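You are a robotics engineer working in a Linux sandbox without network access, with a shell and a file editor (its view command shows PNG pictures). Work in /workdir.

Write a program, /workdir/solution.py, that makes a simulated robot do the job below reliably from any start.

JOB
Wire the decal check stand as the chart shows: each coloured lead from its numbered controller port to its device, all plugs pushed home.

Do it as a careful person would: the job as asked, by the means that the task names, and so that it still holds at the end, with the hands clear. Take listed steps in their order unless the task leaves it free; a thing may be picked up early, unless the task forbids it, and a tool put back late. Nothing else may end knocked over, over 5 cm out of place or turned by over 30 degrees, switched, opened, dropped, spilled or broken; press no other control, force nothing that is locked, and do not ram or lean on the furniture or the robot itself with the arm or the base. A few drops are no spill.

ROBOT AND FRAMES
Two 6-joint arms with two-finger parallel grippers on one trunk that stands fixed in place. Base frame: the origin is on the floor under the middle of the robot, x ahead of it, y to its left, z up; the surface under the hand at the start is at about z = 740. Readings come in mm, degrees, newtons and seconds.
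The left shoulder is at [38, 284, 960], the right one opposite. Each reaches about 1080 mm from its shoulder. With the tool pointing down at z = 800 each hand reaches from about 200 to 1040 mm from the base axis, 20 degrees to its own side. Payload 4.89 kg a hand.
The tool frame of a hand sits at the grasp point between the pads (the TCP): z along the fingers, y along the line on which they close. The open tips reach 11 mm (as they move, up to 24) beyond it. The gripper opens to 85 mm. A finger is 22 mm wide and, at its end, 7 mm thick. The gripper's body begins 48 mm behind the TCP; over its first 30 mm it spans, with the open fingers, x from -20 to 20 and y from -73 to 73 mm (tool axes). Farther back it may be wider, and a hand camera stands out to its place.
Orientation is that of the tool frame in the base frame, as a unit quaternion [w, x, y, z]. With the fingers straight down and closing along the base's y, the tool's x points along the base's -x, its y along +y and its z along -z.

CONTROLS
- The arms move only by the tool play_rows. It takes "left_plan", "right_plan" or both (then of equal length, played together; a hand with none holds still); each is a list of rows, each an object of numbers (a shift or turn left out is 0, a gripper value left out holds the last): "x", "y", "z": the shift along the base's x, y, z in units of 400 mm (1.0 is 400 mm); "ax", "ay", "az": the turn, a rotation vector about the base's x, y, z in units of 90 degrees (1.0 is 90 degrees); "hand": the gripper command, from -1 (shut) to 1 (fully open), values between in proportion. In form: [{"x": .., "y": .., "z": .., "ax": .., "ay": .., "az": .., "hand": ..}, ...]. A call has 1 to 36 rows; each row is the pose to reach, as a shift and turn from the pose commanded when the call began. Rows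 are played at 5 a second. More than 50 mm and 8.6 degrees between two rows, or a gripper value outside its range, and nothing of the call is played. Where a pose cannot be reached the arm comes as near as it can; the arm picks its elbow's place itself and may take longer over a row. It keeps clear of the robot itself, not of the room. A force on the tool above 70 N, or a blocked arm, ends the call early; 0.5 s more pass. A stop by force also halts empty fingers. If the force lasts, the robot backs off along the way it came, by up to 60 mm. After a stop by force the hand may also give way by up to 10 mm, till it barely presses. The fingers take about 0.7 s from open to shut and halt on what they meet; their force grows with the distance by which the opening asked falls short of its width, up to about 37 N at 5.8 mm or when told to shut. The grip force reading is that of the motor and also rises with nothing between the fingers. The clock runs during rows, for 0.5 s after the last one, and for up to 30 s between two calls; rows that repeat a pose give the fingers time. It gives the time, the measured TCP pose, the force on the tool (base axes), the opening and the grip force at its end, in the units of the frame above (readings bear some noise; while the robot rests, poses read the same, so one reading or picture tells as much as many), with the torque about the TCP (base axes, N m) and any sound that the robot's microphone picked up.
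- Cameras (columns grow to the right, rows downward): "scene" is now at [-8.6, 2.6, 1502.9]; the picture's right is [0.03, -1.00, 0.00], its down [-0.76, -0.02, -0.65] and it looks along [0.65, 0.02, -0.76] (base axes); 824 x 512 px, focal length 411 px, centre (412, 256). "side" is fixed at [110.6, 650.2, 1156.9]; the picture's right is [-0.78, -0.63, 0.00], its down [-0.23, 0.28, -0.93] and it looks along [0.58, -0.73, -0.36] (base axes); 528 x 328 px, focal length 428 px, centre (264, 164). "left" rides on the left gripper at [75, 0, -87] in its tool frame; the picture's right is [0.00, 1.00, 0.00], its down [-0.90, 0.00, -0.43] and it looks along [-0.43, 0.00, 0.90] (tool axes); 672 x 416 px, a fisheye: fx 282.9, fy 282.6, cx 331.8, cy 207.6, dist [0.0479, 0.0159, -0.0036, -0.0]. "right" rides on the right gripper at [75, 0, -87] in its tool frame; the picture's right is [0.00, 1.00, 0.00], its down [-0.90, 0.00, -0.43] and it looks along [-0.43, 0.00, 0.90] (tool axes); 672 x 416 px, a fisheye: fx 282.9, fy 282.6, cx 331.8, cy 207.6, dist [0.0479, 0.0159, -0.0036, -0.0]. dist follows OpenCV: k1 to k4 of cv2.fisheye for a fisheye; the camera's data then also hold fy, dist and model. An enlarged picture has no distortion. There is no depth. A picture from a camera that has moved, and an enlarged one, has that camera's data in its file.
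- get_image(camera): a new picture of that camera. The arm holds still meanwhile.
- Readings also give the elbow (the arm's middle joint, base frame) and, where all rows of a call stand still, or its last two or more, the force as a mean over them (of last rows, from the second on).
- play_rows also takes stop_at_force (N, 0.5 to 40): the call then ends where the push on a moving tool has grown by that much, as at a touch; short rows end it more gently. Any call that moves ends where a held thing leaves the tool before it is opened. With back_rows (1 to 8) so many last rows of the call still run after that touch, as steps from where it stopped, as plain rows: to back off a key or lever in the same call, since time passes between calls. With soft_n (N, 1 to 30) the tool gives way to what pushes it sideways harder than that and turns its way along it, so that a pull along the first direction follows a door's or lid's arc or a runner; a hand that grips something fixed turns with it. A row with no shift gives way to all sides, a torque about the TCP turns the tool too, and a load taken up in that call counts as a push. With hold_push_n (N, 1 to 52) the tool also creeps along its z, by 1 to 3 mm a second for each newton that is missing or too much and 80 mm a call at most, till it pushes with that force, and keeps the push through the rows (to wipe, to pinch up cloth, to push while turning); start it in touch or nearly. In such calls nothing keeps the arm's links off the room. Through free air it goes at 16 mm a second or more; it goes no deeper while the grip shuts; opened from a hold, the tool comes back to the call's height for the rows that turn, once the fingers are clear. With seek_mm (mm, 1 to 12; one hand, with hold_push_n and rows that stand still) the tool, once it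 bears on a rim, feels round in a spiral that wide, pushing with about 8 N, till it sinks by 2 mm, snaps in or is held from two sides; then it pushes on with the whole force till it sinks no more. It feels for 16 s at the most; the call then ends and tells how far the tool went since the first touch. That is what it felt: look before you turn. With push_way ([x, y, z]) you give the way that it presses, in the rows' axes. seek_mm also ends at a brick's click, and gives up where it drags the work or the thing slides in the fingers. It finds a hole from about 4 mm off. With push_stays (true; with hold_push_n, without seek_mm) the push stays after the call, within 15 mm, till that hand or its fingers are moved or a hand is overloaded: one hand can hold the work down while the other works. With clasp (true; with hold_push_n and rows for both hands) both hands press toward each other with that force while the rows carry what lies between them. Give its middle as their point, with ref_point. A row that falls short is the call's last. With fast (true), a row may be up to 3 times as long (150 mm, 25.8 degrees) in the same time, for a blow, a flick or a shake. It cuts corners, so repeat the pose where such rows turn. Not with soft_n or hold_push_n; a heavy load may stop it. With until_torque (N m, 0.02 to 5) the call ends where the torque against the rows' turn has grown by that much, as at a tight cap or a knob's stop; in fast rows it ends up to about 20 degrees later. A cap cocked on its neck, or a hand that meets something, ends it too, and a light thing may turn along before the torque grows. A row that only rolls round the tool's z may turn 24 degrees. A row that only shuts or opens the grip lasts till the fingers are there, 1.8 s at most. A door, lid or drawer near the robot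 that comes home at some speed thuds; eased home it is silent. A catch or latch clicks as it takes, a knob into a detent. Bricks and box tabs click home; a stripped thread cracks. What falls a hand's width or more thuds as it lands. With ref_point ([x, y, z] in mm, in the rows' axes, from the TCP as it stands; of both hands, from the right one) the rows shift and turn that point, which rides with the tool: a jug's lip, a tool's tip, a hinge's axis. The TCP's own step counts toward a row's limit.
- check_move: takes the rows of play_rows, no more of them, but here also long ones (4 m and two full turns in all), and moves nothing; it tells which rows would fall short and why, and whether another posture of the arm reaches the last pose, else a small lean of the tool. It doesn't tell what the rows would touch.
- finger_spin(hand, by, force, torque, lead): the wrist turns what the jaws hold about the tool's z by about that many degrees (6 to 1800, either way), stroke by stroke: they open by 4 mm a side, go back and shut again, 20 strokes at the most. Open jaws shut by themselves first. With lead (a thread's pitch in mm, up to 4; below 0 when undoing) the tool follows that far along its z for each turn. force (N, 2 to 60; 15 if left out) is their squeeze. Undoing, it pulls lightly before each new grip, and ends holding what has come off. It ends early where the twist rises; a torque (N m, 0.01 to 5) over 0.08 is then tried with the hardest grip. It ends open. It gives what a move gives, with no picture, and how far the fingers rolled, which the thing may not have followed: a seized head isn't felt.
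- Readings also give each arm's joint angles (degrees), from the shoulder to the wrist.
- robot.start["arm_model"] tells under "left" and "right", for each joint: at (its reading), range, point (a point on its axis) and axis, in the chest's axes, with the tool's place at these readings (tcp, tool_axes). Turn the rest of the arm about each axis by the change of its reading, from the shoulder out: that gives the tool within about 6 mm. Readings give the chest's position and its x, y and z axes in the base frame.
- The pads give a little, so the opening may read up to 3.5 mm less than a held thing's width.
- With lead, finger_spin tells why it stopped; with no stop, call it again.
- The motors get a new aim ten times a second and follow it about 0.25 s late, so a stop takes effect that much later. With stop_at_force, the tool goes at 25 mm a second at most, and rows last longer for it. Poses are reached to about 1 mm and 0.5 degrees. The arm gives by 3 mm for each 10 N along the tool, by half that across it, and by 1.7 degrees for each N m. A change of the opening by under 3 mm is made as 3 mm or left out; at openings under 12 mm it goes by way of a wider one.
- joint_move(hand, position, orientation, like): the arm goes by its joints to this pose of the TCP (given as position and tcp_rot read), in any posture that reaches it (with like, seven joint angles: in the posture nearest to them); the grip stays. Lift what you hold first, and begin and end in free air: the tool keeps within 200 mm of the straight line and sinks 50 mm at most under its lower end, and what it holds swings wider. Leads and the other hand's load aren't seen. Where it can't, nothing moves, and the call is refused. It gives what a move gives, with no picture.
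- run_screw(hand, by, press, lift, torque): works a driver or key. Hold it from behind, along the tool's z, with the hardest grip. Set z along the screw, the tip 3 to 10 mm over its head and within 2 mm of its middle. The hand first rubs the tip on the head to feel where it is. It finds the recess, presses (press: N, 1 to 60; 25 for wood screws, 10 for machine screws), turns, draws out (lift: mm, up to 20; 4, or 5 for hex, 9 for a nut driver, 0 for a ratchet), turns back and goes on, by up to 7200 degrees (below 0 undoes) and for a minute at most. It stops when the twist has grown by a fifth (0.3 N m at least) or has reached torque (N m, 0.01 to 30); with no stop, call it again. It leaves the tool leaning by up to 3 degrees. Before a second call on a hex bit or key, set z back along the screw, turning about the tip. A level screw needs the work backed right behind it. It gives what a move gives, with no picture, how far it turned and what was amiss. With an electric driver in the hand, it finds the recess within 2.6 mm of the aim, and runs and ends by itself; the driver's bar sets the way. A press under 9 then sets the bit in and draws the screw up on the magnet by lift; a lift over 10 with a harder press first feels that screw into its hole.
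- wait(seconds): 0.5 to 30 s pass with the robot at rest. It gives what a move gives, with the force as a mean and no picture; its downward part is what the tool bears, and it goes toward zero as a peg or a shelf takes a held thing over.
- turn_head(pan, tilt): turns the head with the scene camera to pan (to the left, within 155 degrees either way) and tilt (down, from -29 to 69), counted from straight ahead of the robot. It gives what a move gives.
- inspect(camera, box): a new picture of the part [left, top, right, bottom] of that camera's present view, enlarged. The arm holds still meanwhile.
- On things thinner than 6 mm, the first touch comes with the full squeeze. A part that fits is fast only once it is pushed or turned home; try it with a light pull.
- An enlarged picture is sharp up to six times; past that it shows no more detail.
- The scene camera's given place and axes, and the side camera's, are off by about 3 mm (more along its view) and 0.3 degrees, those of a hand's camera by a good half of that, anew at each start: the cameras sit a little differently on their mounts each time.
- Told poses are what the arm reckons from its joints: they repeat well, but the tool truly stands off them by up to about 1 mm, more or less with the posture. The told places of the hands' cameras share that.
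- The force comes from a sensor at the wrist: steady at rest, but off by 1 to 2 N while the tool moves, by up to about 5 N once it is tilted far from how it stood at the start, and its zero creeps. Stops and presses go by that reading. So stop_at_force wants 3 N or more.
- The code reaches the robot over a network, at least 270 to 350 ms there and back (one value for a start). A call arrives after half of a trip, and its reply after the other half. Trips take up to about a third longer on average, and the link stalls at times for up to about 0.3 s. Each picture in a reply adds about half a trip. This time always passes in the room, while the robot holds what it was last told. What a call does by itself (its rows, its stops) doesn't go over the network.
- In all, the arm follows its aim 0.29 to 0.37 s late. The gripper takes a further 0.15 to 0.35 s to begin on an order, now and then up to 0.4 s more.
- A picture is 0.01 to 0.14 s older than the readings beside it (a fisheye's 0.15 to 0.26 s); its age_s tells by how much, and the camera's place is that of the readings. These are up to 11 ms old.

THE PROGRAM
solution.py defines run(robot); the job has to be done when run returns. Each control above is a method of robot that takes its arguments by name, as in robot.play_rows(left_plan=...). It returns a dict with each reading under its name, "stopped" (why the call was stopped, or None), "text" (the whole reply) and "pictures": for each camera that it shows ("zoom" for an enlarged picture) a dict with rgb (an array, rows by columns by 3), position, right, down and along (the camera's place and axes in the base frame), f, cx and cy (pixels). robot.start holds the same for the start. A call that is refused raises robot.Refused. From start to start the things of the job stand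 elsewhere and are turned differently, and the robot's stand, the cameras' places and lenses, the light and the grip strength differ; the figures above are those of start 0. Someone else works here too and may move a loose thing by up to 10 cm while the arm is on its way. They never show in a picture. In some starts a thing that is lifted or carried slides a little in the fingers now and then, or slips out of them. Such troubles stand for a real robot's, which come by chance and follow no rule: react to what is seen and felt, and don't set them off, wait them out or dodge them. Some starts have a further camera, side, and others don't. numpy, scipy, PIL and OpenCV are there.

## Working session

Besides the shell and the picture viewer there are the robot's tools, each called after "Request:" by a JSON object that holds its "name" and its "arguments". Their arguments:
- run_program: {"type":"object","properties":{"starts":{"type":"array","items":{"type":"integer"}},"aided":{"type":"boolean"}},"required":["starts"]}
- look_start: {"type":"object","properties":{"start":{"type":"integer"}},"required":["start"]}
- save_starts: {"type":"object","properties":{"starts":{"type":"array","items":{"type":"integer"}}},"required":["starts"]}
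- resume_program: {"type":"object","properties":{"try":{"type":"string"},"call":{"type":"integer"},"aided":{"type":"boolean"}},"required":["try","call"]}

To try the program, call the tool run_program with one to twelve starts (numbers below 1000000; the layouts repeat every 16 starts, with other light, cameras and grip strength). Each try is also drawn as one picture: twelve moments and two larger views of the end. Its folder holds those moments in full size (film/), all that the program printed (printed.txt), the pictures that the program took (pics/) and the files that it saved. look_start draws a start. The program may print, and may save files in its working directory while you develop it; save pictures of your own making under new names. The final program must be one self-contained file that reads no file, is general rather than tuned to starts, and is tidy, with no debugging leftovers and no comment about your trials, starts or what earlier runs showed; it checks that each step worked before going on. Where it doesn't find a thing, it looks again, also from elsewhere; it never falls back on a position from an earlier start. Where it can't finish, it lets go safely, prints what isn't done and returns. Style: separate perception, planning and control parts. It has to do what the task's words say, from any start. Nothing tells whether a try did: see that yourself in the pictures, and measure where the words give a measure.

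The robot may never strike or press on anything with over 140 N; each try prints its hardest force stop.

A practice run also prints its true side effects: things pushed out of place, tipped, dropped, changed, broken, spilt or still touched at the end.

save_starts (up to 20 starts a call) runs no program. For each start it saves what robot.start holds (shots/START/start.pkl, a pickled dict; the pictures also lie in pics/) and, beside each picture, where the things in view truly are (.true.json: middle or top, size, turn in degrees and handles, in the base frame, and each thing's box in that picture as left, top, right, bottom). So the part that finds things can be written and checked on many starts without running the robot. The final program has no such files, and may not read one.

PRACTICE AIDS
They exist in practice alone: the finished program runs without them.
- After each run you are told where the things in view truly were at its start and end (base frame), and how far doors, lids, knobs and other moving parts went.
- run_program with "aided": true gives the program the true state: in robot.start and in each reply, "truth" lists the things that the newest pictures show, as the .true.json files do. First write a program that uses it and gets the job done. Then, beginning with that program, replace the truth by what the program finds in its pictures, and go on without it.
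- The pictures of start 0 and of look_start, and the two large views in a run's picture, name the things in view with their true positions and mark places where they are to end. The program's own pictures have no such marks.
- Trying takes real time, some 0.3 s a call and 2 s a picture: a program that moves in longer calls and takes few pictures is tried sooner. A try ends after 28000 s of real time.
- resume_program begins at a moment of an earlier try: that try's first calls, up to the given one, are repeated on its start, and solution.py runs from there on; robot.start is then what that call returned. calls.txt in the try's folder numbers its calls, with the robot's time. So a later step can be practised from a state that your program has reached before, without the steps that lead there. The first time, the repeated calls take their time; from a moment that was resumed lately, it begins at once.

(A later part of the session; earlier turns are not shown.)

Request:
{"name": "resume_program", "arguments": {"try": "runs/015_start136", "call": 193}}

```text
start 136: the program ran to its end; ended at 615 s after 14 calls; force stops 0; side effects: rig blue lead a is still touched; picture: runs/016_start136/film.png
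truly, at the start (base frame, mm): yellow lead middle [665.0, -17.0, 743.0]; yellow plug middle [754.0, 83.0, 747.0], turned -52.0 degrees; yellow plug middle [784.0, 43.0, 747.0], turned -53.0 degrees; white lead middle [617.0, 322.0, 743.0]; white plug middle [734.0, 382.0, 747.0], turned -74.0 degrees; white plug middle [748.0, 334.0, 747.0], turned -74.0 degrees; blue lead middle [638.0, 179.0, 743.0]; blue plug middle [767.0, 205.0, 747.0], turned -89.0 degrees; blue plug middle [767.0, 155.0, 747.0], turned -89.0 degrees; orange lead middle [612.0, -358.0, 743.0]; orange plug middle [717.0, -279.0, 747.0], turned -64.0 degrees; orange plug middle [739.0, -324.0, 747.0], turned -64.0 degrees; green lead middle [629.0, -126.0, 745.0]; green plug middle [719.0, -27.0, 747.0], turned -52.0 degrees; green plug middle [743.0, -60.0, 747.0], turned -50.0 degrees; red lead middle [600.0, -115.0, 744.0]
truly, at the end (base frame, mm): yellow lead middle [598.0, -40.0, 743.0]; yellow plug middle [617.0, 97.0, 747.0], turned -18.0 degrees; yellow plug middle [720.0, 38.0, 747.0], turned -51.0 degrees; white lead middle [617.0, 322.0, 743.0]; white plug middle [734.0, 382.0, 747.0], turned -74.0 degrees; white plug middle [748.0, 334.0, 747.0], turned -74.0 degrees; blue lead middle [678.0, 70.0, 743.0]; blue plug middle [754.0, 177.0, 747.0], turned -43.0 degrees; blue plug middle [774.0, 154.0, 747.0], turned -46.0 degrees; orange lead middle [697.0, -79.0, 755.0]; orange plug middle [819.0, 10.0, 770.0], turned -90.0 degrees; orange plug middle [819.0, -165.0, 770.0], turned -90.0 degrees; green lead middle [748.0, -139.0, 752.0]; green plug middle [821.0, -260.0, 770.0], turned -90.0 degrees; green plug middle [821.0, -30.0, 770.0], turned -90.0 degrees; red lead middle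 [727.0, -220.0, 754.0]
time: 598.0
left_position: [772.2, 150.9, 772.1]
left_tcp_rot: [0.023, -0.383, 0.924, 0.009]
left_contact_force: [1.2, 0.3, 1.1]
left_torque: [0.02, 0.18, 0.01]
left_gripper_width: 28.4
left_grasp_force: 0.0
left_joint angles: [11.3, 49.6, 0.0, 75.4, 126.5, 92.4, 56.2]
left_elbow: [375.8, 350.0, 1236.0]
right_position: [520.4, -579.5, 1119.5]
right_tcp_rot: [0.026, 0.001, 1.0, 0.001]
right_contact_force: [0.4, -0.2, 0.9]
right_torque: [0.04, 0.05, 0.01]
right_gripper_width: 23.2
right_grasp_force: 0.1
right_joint angles: [-36.0, -4.7, 0.0, 98.6, 96.3, 88.2, -35.9]
right_elbow: [36.0, -394.0, 1384.0]
left joints allow a turn about the tool's z of: [230.0, -110.0]
chest position: [0.1, -0.2, 960.0]
chest axes: [[1.0, 0.0, 0.0], [0.0, 1.0, 0.0], [0.0, 0.0, 1.0]]
head pan, tilt: [-5.0, 47.0]
stopped in row 4 (left hand): the force on the tool changed by as much as was asked; the commanded pose now lies on the row's line, as far along as the tool got
[772.2, 150.9, 772.0] [0.8, 0.1, 2.0] [0.05, 0.18, 0.01] 28.4 None
[772.2, 150.8, 771.9] [1.1, 0.1, 3.6] [0.06, 0.26, 0.02] 28.4 None
[772.2, 150.8, 771.9] [0.6, -0.3, 3.9] [0.12, 0.19, 0.01] 28.4 None
[772.4, 150.7, 771.8] [1.1, -0.1, 6.2] [0.08, 0.3, 0.02] 28.4 None
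[772.5, 151.0, 771.7] [0.1, -1.0, 7.8] [0.05, 0.29, 0.05] 28.4 None
[772.4, 151.0, 771.7] [1.7, 0.0, 9.4] [0.13, 0.29, 0.0] 28.4 None
[772.3, 151.0, 771.7] [1.9, -0.4, 9.5] [0.18, 0.37, 0.01] 28.4 None
[772.9, 150.8, 771.4] [0.8, -0.2, 11.7] [0.13, 0.42, 0.04] 28.8 None
```

```bash
cd /workdir; ls; cat mk.py; wc -l src/*; cat src/a_head.py
```

```text
_m.py
base.py
dbg.py
dev.py
e1.py
e2.py
e3.py
e4.py
ed.py
ends.py
ex.py
firsts.py
geo.py
hv.py
lg.sh
mk.py
pics
runs
sheet.py
shots
solution.py
src
src_v1
src_v2
src_v3
src_v4
start0
t1.py
t10.py
t11.py
t12.py
t13.py
t13.sh
t14.py
t2.py
t3.py
t4.py
t5.py
t6.py
t7.py
t8.py
t9.py
v
x1.py
import glob,sys,re
src=''.join(open(f).read() for f in sorted(glob.glob('/workdir/src/*.py')))
if 'final' in sys.argv:
    import ast
    lines=src.split('\n'); drop=set()
    for n in ast.walk(ast.parse(src)):
        if isinstance(n,ast.Expr) and isinstance(n.value,ast.Call) and getattr(n.value.func,'id','')=='log':
            drop|=set(range(n.lineno-1,n.end_lineno))
    src='\n'.join(l for i,l in enumerate(lines) if i not in drop)
else:
    src+=open('/workdir/dbg.py').read()
    for a in sys.argv[1:]: src+=open(a).read()
compile(src,'solution.py','exec')
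open('/workdir/solution.py','w').write(src)
  165 src/a_head.py
  331 src/b_stand.py
  277 src/c_plugs.py
  455 src/d_plan.py
  136 src/e_control.py
  358 src/f_job.py
 1722 total
"""Wire the decal check stand: each coloured lead from its controller port to its device.

Parts: geometry, perception (pictures -> things), planning (things -> grasps and their order),
control (arm motions) and the job that ties them together. Units are mm, degrees and newtons.
"""
from collections import Counter
from contextlib import suppress
from copy import copy
from dataclasses import dataclass, field, replace
from functools import lru_cache
from itertools import permutations

import cv2
import numpy as np
from scipy import ndimage
from scipy.optimize import least_squares, linear_sum_assignment
from scipy.spatial.distance import cdist
from scipy.spatial.transform import Rotation

TABLE_Z = 740.0
PORT_HEIGHT = 30.0          # of a port's middle over the table; the hand cameras measure it anew
BOX_HEIGHT = 60.0
PORT_COUNT = 6
BODY_LENGTH = 30.0          # the part of a plug that is gripped
BODY_HEIGHT = 14.0
SLEEVE_LENGTH = 11.0        # the tapered part between body and cord
CORD_WIDTH = 4.0
CORD_LENGTH = 390.0
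CORD_STEP = 4.0             # between the points of a traced cord
HANDS = ("left", "right")
UP = np.array([0.0, 0.0, 1.0])

# Hue bands of the leads in degrees; the white lead is told by its brightness.
HUES = {"red": (-25, 10), "orange": (10, 35), "yellow": (35, 72), "green": (95, 175), "blue": (200, 255)}
COLOURS = (*HUES, "white")


@dataclass(frozen=True)
class Kind:
    """A kind of connector: the plug's body and metal nose, and the area of its port."""
    name: str
    width: float
    nose: float
    port_area: float
    flat: bool


KINDS = (Kind("jack", 14.0, 14.0, 16.0, False),
         Kind("barrel", 14.0, 9.0, 33.0, False),
         Kind("flat", 18.0, 9.0, 75.0, True))


# ---------------------------------------------------------------------------- geometry

def heading(yaw):
    """The level unit vector at this angle from the base's x."""
    angle = np.radians(yaw)
    return np.stack([np.cos(angle), np.sin(angle), np.zeros_like(angle)], axis=-1)


def unit(vectors):
    return vectors / (np.linalg.norm(vectors, axis=-1, keepdims=True) + 1e-9)


def wrap(angle):
    return (angle + 180.0) % 360.0 - 180.0


def yaw_of(vector):
    return float(np.degrees(np.arctan2(vector[1], vector[0])))


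def level_axes(yaw, pitch=0.0):
    """Rows ahead, left and up of a thing that points along `yaw`, its nose raised by `pitch`."""
    return Rotation.from_euler("ZY", [yaw, -pitch], degrees=True).as_matrix().T


def tool_rotation(yaw, lean):
    """Fingers down, closing across `yaw`, their tips leaning ahead by `lean`."""
    return Rotation.from_euler("ZY", [yaw, 180.0 - lean], degrees=True)


class Picture:
    """A picture with its camera (pinhole or fisheye)."""

    def __init__(self, data):
        self.rgb = np.ascontiguousarray(data["rgb"])
        self.position = np.array(data["position"], float)
        u, _, vt = np.linalg.svd(np.array([data["right"], data["down"], data["along"]], float))
        self.axes = u @ vt
        self.focal = np.array([data["f"], data.get("fy", data["f"])], float)
        self.centre = np.array([data["cx"], data["cy"]], float)
        self.dist = np.array(data["dist"], float) if data.get("model") == "fisheye" else None
        self.size = np.array(self.rgb.shape[1::-1])

    def moved(self, shift):
        picture = copy(self)
        picture.position = self.position + shift
        return picture

    def project(self, points):
        q = (np.asarray(points, float) - self.position) @ self.axes.T
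        if self.dist is None:
            return q[..., :2] / np.maximum(q[..., 2:], 1e-3) * self.focal + self.centre
        r = np.hypot(q[..., 0], q[..., 1]) + 1e-9
        theta = np.arctan2(r, q[..., 2])
        bent = theta * np.polyval([*self.dist[::-1], 1.0], theta * theta)
        return q[..., :2] * (bent / r)[..., None] * self.focal + self.centre

    def sample(self, points):
        """The colours at which a grid of points is seen; black outside the picture."""
        uv = np.clip(self.project(points), -9999, 9999).astype(np.float32)
        return cv2.remap(self.rgb, uv[..., 0], uv[..., 1], cv2.INTER_LINEAR).astype(np.float32)

    def box_round(self, points):
        uv = self.project(points)
        low = np.clip(uv.min(0), 0, self.size - 20)
        high = np.clip(uv.max(0), low + 20, self.size)
        return [int(v) for v in (*low, *high)]


class Sheet:
    """A grid on a plane in the room: rows run along `first`, columns along `second`."""

    def __init__(self, origin, first, second, first_range, second_range, step):
        self.first, self.second, self.step = np.asarray(first), np.asarray(second), step
        self.corner = np.asarray(origin) + first_range[0] * self.first + second_range[0] * self.second
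        self.shape = tuple(int(round((r[1] - r[0]) / step)) + 1 for r in (first_range, second_range))

    def point(self, row, col):
        row, col = np.asarray(row, float)[..., None], np.asarray(col, float)[..., None]
        return self.corner + self.step * (row * self.first + col * self.second)

    def cell(self, points):
        offset = (np.asarray(points, float) - self.corner) / self.step
        return offset @ self.first, offset @ self.second

    def behind(self, points, eye):
        """Where the lines of sight from `eye` through the points meet the sheet."""
        normal = np.cross(self.first, self.second)
        sight = np.asarray(points, float) - eye
        return eye + sight * ((self.corner - eye) @ normal / (sight @ normal))[..., None]

    def points(self):
        return self.point(np.arange(self.shape[0])[:, None], np.arange(self.shape[1])[None, :])

    def read(self, image, points, outside=0.0):
        """The values of an image on this grid under the points."""
        rows, cols = self.cell(points)
        return ndimage.map_coordinates(image, [rows, cols], order=1, cval=outside)

    def cells(self, length):
        """A length as an odd number of cells."""
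        return int(length / self.step) | 1


def level_sheet(origin, yaw, ahead, aside, step):
    return Sheet(origin, heading(yaw), heading(yaw + 90), ahead, aside, step)


def block_corners(origin, yaw, ahead, aside, up):
    return np.array([origin + a * heading(yaw) + s * heading(yaw + 90) + u * UP
                     for a in ahead for s in aside for u in up])
```

```bash
cd /workdir; cat src/e_control.py
```

```text
# ---------------------------------------------------------------------------- control

WIDE_OPEN = 85.0
FREE_STEP, CARRY_STEP, TURN_STEP = 45.0, 20.0, 8.0      # for each row
MOST_ROWS = 36
GIVE = 0.32                 # of the arm, in mm for each newton


class Setback(Exception):
    """A step did not work; the job looks again and goes on."""


class Body:
    """The robot's arms, grippers and cameras."""

    def __init__(self, robot):
        self.robot = robot
        self.readings = dict(robot.start)
        self.aims = {hand: self.measured(hand) for hand in HANDS}      # as commanded: position, rotation
        self.poses = {hand: Pose(np.zeros(3), 0.0) for hand in HANDS}
        self.camera_errors = {camera: np.zeros(3) for camera in ("scene", *HANDS)}
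        self.grip_boxes = {}
        for hand in HANDS:
            self.take_over(hand)
            position, rotation = self.aims[hand]
            corners = block_corners(np.zeros(3), 0, (-45, 50), (-26, 26), (19,))
            self.grip_boxes[hand] = Picture(robot.start["pictures"][hand]).box_round(position + rotation.apply(corners))

    def call(self, name, **arguments):
        try:
            reply = getattr(self.robot, name)(**arguments)
        except self.robot.Refused as refusal:
            raise Setback(f"{name} was refused ({refusal})") from refusal
        self.readings.update(reply)
        return reply

    def measured(self, hand):
        quaternion = np.roll(self.readings[hand + "_tcp_rot"], -1)
        return np.array(self.readings[hand + "_position"], float), Rotation.from_quat(quaternion)

    def opening(self, hand):
        return self.readings[hand + "_gripper_width"]

    def force(self, hand):
        return np.array(self.readings[hand + "_contact_force"], float)

    def holds(self, hand, width):
        return abs(self.opening(hand) - width) < 1.3

    def take_over(self, hand):
        """Go on from where the hand really is."""
        position, rotation = self.aims[hand] = self.measured(hand)
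        yaw = self.poses[hand].yaw
        yaw += wrap(yaw_of(rotation.apply([0, 1, 0])) - 90 - yaw)
        self.poses[hand] = Pose(position, yaw, float(np.degrees(np.arcsin(rotation.apply([0, 0, 1]) @ heading(yaw)))))

    def play(self, paths, opening=None, **options):
        """Play equally long lists of poses, one for each hand named; gives the last reply."""
        length = len(next(iter(paths.values())))
        for first in range(0, length, MOST_ROWS):
            plans = {}
            for hand, path in paths.items():
                position, rotation = self.aims[hand]
                plans[hand + "_plan"] = rows = []
                for pose in path[first:first + MOST_ROWS]:
                    values = np.r_[(pose.position - position) / 400,
                                   (pose.rotation * rotation.inv()).as_rotvec(degrees=True) / 90]
                    rows.append(dict(zip(("x", "y", "z", "ax", "ay", "az"), map(float, values))))
                    if opening is not None:
                        rows[-1]["hand"] = float(min(2 * opening / WIDE_OPEN - 1, 1))
            reply = self.call("play_rows", **plans, **options)
            for hand, path in paths.items():
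                pose = self.poses[hand] = path[:first + MOST_ROWS][-1]
                self.aims[hand] = pose.position, pose.rotation
                if reply["stopped"] or "hold_push_n" in options:
                    self.take_over(hand)
            if reply["stopped"]:
                break
        return reply

    def path(self, hand, goals, step):
        path = [self.poses[hand]]
        for goal in goals:
            start = path[-1]
            count = 1 + int(max(np.linalg.norm(goal.position - start.position) / step,
                                np.hypot(goal.yaw - start.yaw, goal.lean - start.lean) / TURN_STEP))
            path += [start.towards(goal, k / count) for k in range(1, count + 1)]
        return path[1:]

    def move(self, routes, opening=None, step=FREE_STEP, **options):
        """Take each hand through its list of poses; it is a setback if one doesn't arrive."""
        for tolerance in (2.5, 6.0):
            paths = {hand: self.path(hand, goals, step) for hand, goals in routes.items()}
            length = max(map(len, paths.values())) + 1
            reply = self.play({hand: path + path[-1:] * (length - len(path)) for hand, path in paths.items()},
                              opening, **options)
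            if reply["stopped"]:
                raise Setback(reply["stopped"])
            routes = {hand: goals[-1:] for hand, goals in routes.items()
                      if np.linalg.norm(self.measured(hand)[0] - goals[-1].position) > tolerance}
            if not routes:
                return
            for hand in routes:
                log("astray", self.measured(hand)[0] - self.poses[hand].position)
                self.take_over(hand)
        raise Setback("a hand fell short of its goal")

    def feel(self, hand, goals, force, step):
        """Move through poses till something holds the hand back; gives the way that is left."""
        self.play({hand: self.path(hand, goals, step) + goals[-1:]}, stop_at_force=force)
        return goals[-1].position - self.poses[hand].position

    def set_fingers(self, hand, opening):
        self.play({hand: [self.poses[hand]] * 4}, opening)
        return self.opening(hand)

    def push(self, hand, way, force, **options):
        """Press along `way` and ease off again; tells whether a catch was heard."""
        reply = self.play({hand: [self.poses[hand]] * 10}, hold_push_n=force, push_way=list(map(float, way)), **options)
        if not reply["stopped"]:
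            position, rotation = self.aims[hand]
            self.aims[hand] = position - GIVE * self.force(hand), rotation
            self.play({hand: [self.poses[hand]] * 3})
        return any(sound in reply["text"] for sound in ("snap", "click"))

    def look(self, camera, box=None):
        """A picture, or an enlarged part of it, with the camera's known error taken off."""
        if box is None:
            picture = Picture(self.call("get_image", camera=camera)["pictures"][camera])
        else:
            picture = Picture(self.call("inspect", camera=camera, box=box)["pictures"]["zoom"])
        error = self.camera_errors[camera]
        picture.position += self.measured(camera)[1].apply(error) if camera in HANDS else error
        return picture
```

```bash
cd /workdir; cat src/f_job.py
```

```text
# ---------------------------------------------------------------------------- the job

PARKING = {"left": Pose(np.array([520.0, 560.0, 1120.0]), 0.0), "right": Pose(np.array([520.0, -580.0, 1120.0]), 0.0)}
HEAD_TURNS = ((-5, 47), (12, 42), (-22, 52))
TRAVEL_Z = 940.0            # of the TCP, over the stand's boxes and what stands near
HOVER = 85.0                # over a grasp, for the look at the plug
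LIFT = 55.0                 # takes a carried plug over those that are plugged in
FIRST_PUSH, LAST_PUSH = 22.0, 28.0
NOSE_UP = 3.0               # a push dips the plug's nose by more than this
MOST_ROUNDS = 70


class Job:
    def __init__(self, robot):
        self.body = Body(robot)
        self.stand = None
        self.overview = None
        self.record = Record()

    # ---- getting to know the stand

    def zoom(self, origin, yaw, ahead, aside, heights):
        corners = block_corners(np.array([origin[0], origin[1], 0.0]), yaw, ahead, aside, heights)
        return self.body.look("scene", self.overview.box_round(corners))

    def read_stand(self):
        """Find the ports with the head, and from the chart the colour that each takes."""
        for pan, tilt in HEAD_TURNS:
            self.body.call("turn_head", pan=pan, tilt=tilt)
            self.overview = self.body.look("scene")
            for near in find_controller(self.overview):
                zooms = [self.zoom(near, 0, (-80, 30), aside, (TABLE_Z, TABLE_Z + BOX_HEIGHT))
                         for aside in ((-170, 170), (130, 470), (-470, -130))]
                stand = find_stand(zooms, near)
                if stand is None:
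                    continue
                chart = read_chart(self.zoom(stand.middle, stand.yaw, (140, 260), (-190, 190), (820, 1090)))
                if assign_colours(stand, chart, [read_label(stand, device, zooms) for device in stand.devices]):
                    return stand
        return None

    def survey_pose(self, side, gap):
        rotation = tool_rotation(self.stand.yaw, 30)
        camera = self.stand.at(gap, side, self.stand.middle[2] + 125)
        return Pose(camera - rotation.apply([75, 0, -87]), self.stand.yaw, 30)

    def survey(self):
        """Measure the ports with each hand's own camera, which is set true by its view of the fingers."""
        body, stand = self.body, self.stand
        views = {hand: [] for hand in HANDS}
        for left, right, gap in ((280, -70, 205), (70, -280, 205), (170, -170, 190), (330, -20, 190), (20, -330, 190)):
            goals = {"left": self.survey_pose(left, gap), "right": self.survey_pose(right, gap)}
            body.move({hand: self.route(hand, goal) for hand, goal in goals.items()}, WIDE_OPEN)
            for hand in HANDS:
                views[hand].append((body.look(hand), *body.measured(hand)))
            if len(views["left"]) < 2:
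                continue
            errors = {hand: camera_error(views[hand]) for hand in HANDS}
            places = {hand: locate_ports(stand, [picture.moved(rotation.apply(errors[hand]))
                                                 for picture, _, rotation in views[hand]]) for hand in HANDS}
            if all(found is not None for found in places.values()):
                break
        else:
            return False
        shift = np.mean(list(places.values()), axis=(0, 1)) - np.mean([port.place for port in stand.ports], axis=0)
        body.camera_errors = {**errors, "scene": shift}
        self.overview = self.overview.moved(shift)
        stand.middle = stand.middle + shift
        stand.yaw = yaw_of(np.mean([found[PORT_COUNT] - found[-1] for found in places.values()], axis=0)) - 90
        for index, port in enumerate(stand.ports):
            port.place = port.place + shift
            port.seen_by = {hand: found[index] for hand, found in places.items()}
        return True

    # ---- moving about

    def route(self, hand, goal):
        """From where the hand is to a pose in free air, keeping high on the way."""
        start, high = self.body.poses[hand], []
        if np.linalg.norm((goal.position - start.position)[:2]) > 250 or min(start.position[2], goal.position[2]) < 820:
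            high = [pose.at_height(TRAVEL_Z) for pose in (start, goal) if pose.position[2] < TRAVEL_Z]
        return [within_reach(hand, pose) for pose in (*high, goal)]

    def park(self, but=None):
        routes = {hand: self.route(hand, PARKING[hand]) for hand in HANDS
                  if hand != but and np.linalg.norm(self.body.poses[hand].position - PARKING[hand].position) > 5}
        if routes:
            self.body.move(routes)

    def hover(self, hand, place, yaw):
        """Hold the open hand over a place on the table, with the other one out of its way."""
        self.park(but=hand)
        pose = pose_of_tips(place + HOVER * UP, wrist_yaw(hand, place, yaw))
        self.body.move({hand: self.route(hand, pose)}, WIDE_OPEN)

    # ---- looking at the leads

    def view_table(self, camera):
        """The table before the stand as the head sees it, or one half of it as a hand does."""
        stand, body = self.stand, self.body
        self.park()
        if camera == "scene":
            picture = self.zoom(stand.middle, stand.yaw, (-320, 0), (-520, 520), (TABLE_Z, TABLE_Z + BOX_HEIGHT))
        else:
            side = 200 if camera == "left" else -200
            body.move({camera: self.route(camera, Pose(stand.at(40, side, TABLE_Z + 330), stand.yaw, 0.0))}, WIDE_OPEN)
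            corners = block_corners(stand.at(0, side, TABLE_Z), stand.yaw, (-330, 0), (-290, 290), (0,))
            picture = body.look(camera, body.look(camera).box_round(corners))
        stand.room = stand.room or measure_room(picture, stand)
        sheet = level_sheet(stand.at(0, 0, LYING_Z), stand.yaw, (-stand.room - 20, 10), (-560, 560), 1.0)
        return picture, TableView(picture, sheet, stand)

    def next_step(self):
        """Look the table over, from elsewhere if need be; gives the view and the best step, or None."""
        stand = self.stand
        for camera in ("scene", *HANDS):
            picture, view = self.view_table(camera)
            if camera == "scene":
                row = TableView(picture, level_sheet(stand.middle, stand.yaw, (-90, 40), (-460, 460), 1.0), stand, -50)
                doubtful = [port for port in stand.ports
                            if port.done and row.match(stand.home(port), (0,), (8, 4)).score < 0.15]
                if not all([self.check_port(port) for port in doubtful]):
                    picture, view = self.view_table(camera)
            step = plan_step(view, self.record)
            if step is not None:
                return view, step
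        return None

    def close_look(self, hand, plug, others):
        """Find a plug again from right above it; gives its end and the obstacles round it, or None."""
        for _ in range(3):
            self.hover(hand, plug.place, plug.yaw)
            sheet = level_sheet(plug.place, plug.yaw, (-135, 70), (-85, 85), 0.5)
            view = TableView(self.body.look(hand), sheet, self.stand)
            plugs = [p for p in view.plugs(plug.colour, plug.kind) if p.score > 0.25]
            if not plugs:
                break
            seen = min(plugs, key=lambda p: np.linalg.norm(p.place - plug.place) - 40 * p.score)
            log("close", seen.place - plug.place, round(wrap(seen.yaw - plug.yaw)), round(seen.score, 2))
            if np.linalg.norm(seen.place - plug.place) < 15 and abs(wrap(seen.yaw - plug.yaw)) < 20:
                end, view.known = LooseEnd(seen, view.cord(seen, 100)), others
                return end, view.obstacles(end)
            plug = seen
        return None

    def look_at_grip(self, hand, held):
        """The held plug as it now sits between the fingers (tool axes)."""
        if not self.body.holds(hand, held.kind.width):
            raise Setback(f"the {held.colour} plug has left the fingers")
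        picture = self.body.look(hand, self.body.grip_boxes[hand])
        frame = self.body.measured(hand)
        seen = in_tool(find_held_plug(picture, in_room(held, *frame)), *frame)
        log("held", seen.place - held.place, round(seen.score, 2),
            round(float(np.degrees(np.arcsin(seen.axes[0] @ held.axes[2]))), 1))
        return seen

    def check_port(self, port):
        """Look at a port from close by, and press its plug home if that stands out; tells whether one is in."""
        stand, hand = self.stand, best_hand(self.stand.home(port).place)
        home = stand.home(port, hand)
        self.hover(hand, home.tail, stand.yaw)
        view = TableView(self.body.look(hand), level_sheet(home.place, stand.yaw, (-70, 40), (-60, 60), 0.5), stand, -20)
        seen = view.match(home, (0,), (12, 3))
        stands_out = (home.place - seen.place) @ heading(stand.yaw)
        log("check", port.colour, port.name, round(seen.score, 2), round(stands_out, 1))
        port.done = seen.score > 0.2
        if port.done and stands_out > 0.9:
            pose = pose_of_tips(home.place - (stands_out + 3) * heading(stand.yaw) - 4 * UP, stand.yaw)
            self.grip(hand, Grasp(pose, port.kind.width + 9), port.kind.width)
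            self.body.push(hand, heading(stand.yaw), LAST_PUSH)
            self.let_go(hand)
        return port.done

    # ---- handling plugs and cords

    def grip(self, hand, grasp, width=None):
        """Go down on a thing and shut the fingers; they have to stop on it, at its width if that is given."""
        body = self.body
        pose = replace(grasp.pose, yaw=wrist_yaw(hand, grasp.pose.position, grasp.pose.yaw))
        body.move({hand: [within_reach(hand, pose.shifted(60 * UP)), pose.shifted(36 * UP)]}, grasp.opening, step=12)
        if all(body.feel(hand, [pose], 4, pace)[2] < -3 for pace in (4, 1.5)):
            raise Setback("something lies in the fingers' way")
        reached = body.set_fingers(hand, 0)
        log("width", reached)
        if reached < min(grasp.opening, 1) or (width and not body.holds(hand, width)):
            raise Setback(f"the fingers stopped at {reached} mm, which is not what they were to take")

    def let_go(self, hand, height=45.0):
        """Open the fingers and raise them gently; a cord that has caught on them is given slack."""
        body = self.body
        body.set_fingers(hand, body.opening(hand) + 10)
        start = body.poses[hand]
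        for more in (10, 20, 30):
            if np.linalg.norm(body.feel(hand, [within_reach(hand, start.shifted(height * UP))], 5, 15)) < 4:
                return
            log("caught", body.force(hand))
            pull = body.force(hand) * [1, 1, 0]
            start = start.shifted(more * pull / (np.linalg.norm(pull) + 1))
            body.feel(hand, [start.shifted(15 * UP)], 5, 15)
            body.set_fingers(hand, body.opening(hand) + more)
        raise Setback("something hangs on the fingers")

    def lift_over(self, hand, goal, force, lift=LIFT):
        """Bring a held plug to a pose, over the other plugs and clear of the stand; a snag stops it."""
        body, stand = self.body, self.stand
        backed = [pose.shifted(-max(60 - stand.gap(pose.position), 0) * heading(stand.yaw))
                  for pose in (body.poses[hand], goal)]
        high = [within_reach(hand, pose.at_height(LYING_Z + FINGER_REACH + lift)) for pose in backed]
        body.move({hand: [*high, goal]}, step=CARRY_STEP, stop_at_force=force)

    def lay_down(self, hand, pose, lift=LIFT):
        self.lift_over(hand, pose.shifted(min(lift, 25) * UP), 10, lift)
        self.body.feel(hand, [pose], 4, 4)

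    def insert(self, hand, held, port):
        """Push a plug home: it has to snap in or be seen all the way in."""
        body, stand, way, mouth = self.body, self.stand, heading(self.stand.yaw), port.seen_by[hand]
        for seek in (4, 7):
            held = self.look_at_grip(hand, held)
            aim = before = aim_plug(held, mouth - 2.5 * way, stand.yaw, NOSE_UP)
            if abs(aim.rotation.apply(held.axes[0])[2]) > 0.15:
                raise Setback(f"the {held.colour} plug has tipped in the fingers")
            for force, options in ((FIRST_PUSH, {"seek_mm": seek}), (LAST_PUSH, {})):
                body.move({hand: [aim]}, step=5)
                heard = body.push(hand, way, force, **options)
                held = self.look_at_grip(hand, held)
                tip = in_room(held, *body.measured(hand)).tip
                depth = (tip - mouth) @ way
                log("push", heard, round(depth - held.kind.nose, 1), round(body.poses[hand].lean - aim.lean))
                if depth > held.kind.nose - (2.5 if heard else 1.2) and (heard or force == LAST_PUSH):
                    return
                if depth < 2:
                    break
                aim = aim_plug(held, tip, stand.yaw)
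            body.move({hand: [body.poses[hand].shifted(-(max(depth, 0) + 6) * way), before.shifted(-5 * way)]}, step=5)
        raise Setback(f"the {held.colour} plug didn't go into {port.name}")

    def plug_in(self, hand, plug, grasp, port):
        body, stand = self.body, self.stand
        self.grip(hand, grasp, plug.kind.width)
        taken_at = body.poses[hand]
        held = in_tool(plug, *body.measured(hand))
        held = replace(held, place=held.place * [1, 0, 1], axes=tool_rotation(0, LEAN).as_matrix())
        try:
            self.lift_over(hand, aim_plug(held, port.seen_by[hand] - 8 * heading(stand.yaw), stand.yaw),
                           min(5 + self.record.setbacks[port], 9))
            self.insert(hand, held, port)
        except Setback:
            if body.opening(hand) > 6:
                self.lay_down(hand, taken_at)
            raise
        port.done = True
        self.let_go(hand)

    def lay_aside(self, hand, plug, grasp, place):
        self.grip(hand, grasp, plug.kind.width)
        way = (place - plug.place) * [1, 1, 0]
        self.lay_down(hand, self.body.poses[hand].shifted(way), min(np.linalg.norm(way) / 4 + 5, LIFT))
        self.let_go(hand)

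    def slide(self, shift):
        """Take a plug or its cord and draw it along the table, as far as it goes easily."""
        body, place = self.body, shift.grasp.pose.position
        hand = best_hand(place, place + shift.way)
        if body.poses[hand].position[2] > TRAVEL_Z:
            self.hover(hand, place - FINGER_REACH * UP, shift.grasp.pose.yaw)
        self.grip(hand, shift.grasp)
        start = body.poses[hand].shifted((5 if shift.grasp.cord_index else 1.5) * UP)
        raised = [start.shifted(part * shift.way + shift.lift * UP) for part in (0.3, 0.85)]
        left = body.feel(hand, [start, *raised, start.shifted(shift.way)], 4, 4)
        log("slid", left, body.opening(hand))
        if np.linalg.norm(left) > 4:
            stopped = body.poses[hand]
            back = stopped.towards(start, min(0.3, 30 / (np.linalg.norm(stopped.position - start.position) + 1)))
            body.feel(hand, [back.at_height(start.position[2])], 4, 4)
        self.let_go(hand, 150)

    def take_step(self, view, step):
        """Take a plug to its port or its resting place, or first slide it or its lead free."""
        stand, record, end, port = self.stand, self.record, step.end, step.port
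        if step.draw is not None:
            log("DRAW", step.draw.grasp.cord_index, step.draw.grasp.pose.position, step.draw.way, round(step.draw.cost, 1))
            record.draws[port.colour] += 1
            return self.slide(step.draw)
        setbacks, shifts_made = record.setbacks[port], record.shifts[port]
        hand = best_hand(end.plug.place, stand.home(port).place if step.rest is None else step.rest)
        wide = view.obstacles(end)
        record.rests[port] += step.rest is not None
        found = self.close_look(hand, end.plug, view.known) if end.plug.score else None
        if found is None and end.plug.score and setbacks <= shifts_made:
            raise Setback(f"the {port.colour} plug is not where it was")
        end, near = found or (end, wide)
        plug, grasp = end.plug, plan_grasp(stand, near, end.plug)
        log("grasp", grasp.free, round(grasp.cost, 2))
        balked, overdue = setbacks > shifts_made + 1, shifts_made > 2 * setbacks + 2
        if found and (grasp.free and not balked or overdue):
            if step.rest is None:
                return self.plug_in(hand, plug, grasp, port)
            return self.lay_aside(hand, plug, grasp, step.rest)
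        shift = plan_shift(stand, near, wide, end, shifts_made)
        if shift is None:
            raise Setback(f"there is no place to take the {port.colour} lead by")
        log("SHIFT", shift.grasp.cord_index if shift.grasp.opening else "nudge", round((shift.grasp.pose.position - plug.place) @ plug.axes[0]), shift.way,
            round(shift.grasp.cost, 1), round(shift.cost, 1))
        record.shifts[port] += 1
        return self.slide(shift)

    # ---- the whole job

    def get_clear(self):
        """After a setback: let go of all that is held, and raise the hands."""
        for hand in HANDS:
            self.body.take_over(hand)
            if self.body.poses[hand].position[2] < TABLE_Z + HOVER:
                with suppress(Setback):
                    self.let_go(hand, 150)

    def wire(self):
        """Plug in one loose end after the other, till a last look at every port finds nothing amiss."""
        ports = sorted(self.stand.ports, key=lambda port: self.stand.side(port.place))
        for _ in range(MOST_ROUNDS):
            step = None
            try:
                if all(port.done for port in ports) and all([self.check_port(port) for port in ports]):
                    return
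                found = self.next_step()
                if found is None:
                    return
                view, step = found
                log("STEP", step.end.plug.colour, step.port.name, step.end.plug.place, round(step.end.plug.yaw),
                    round(step.end.plug.score, 2), *(() if step.rest is None else ("REST", step.rest - step.end.plug.place, round(step.cost, 1))))
                self.take_step(view, step)
            except Setback as trouble:
                print(f"Trying again: {trouble}.")
                if step is not None:
                    self.record.setbacks[step.port] += 1
                self.get_clear()

    def work(self):
        try:
            self.park()
            self.stand = self.read_stand()
            if self.stand is None or not self.survey():
                raise Setback("the stand's ports or its chart could not be made out")
            log("stand", self.stand.middle, round(self.stand.yaw, 2))
            self.wire()
            missing = [f"{port.colour} at {port.name}" for port in self.stand.ports if not port.done]
            print("Not done: " + ", ".join(missing) + "." if missing else "All leads are plugged in.")
        except Setback as trouble:
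            print(f"No lead is plugged in: {trouble}.")
        with suppress(Setback):
            self.park()


def run(robot):
    Job(robot).work()
```

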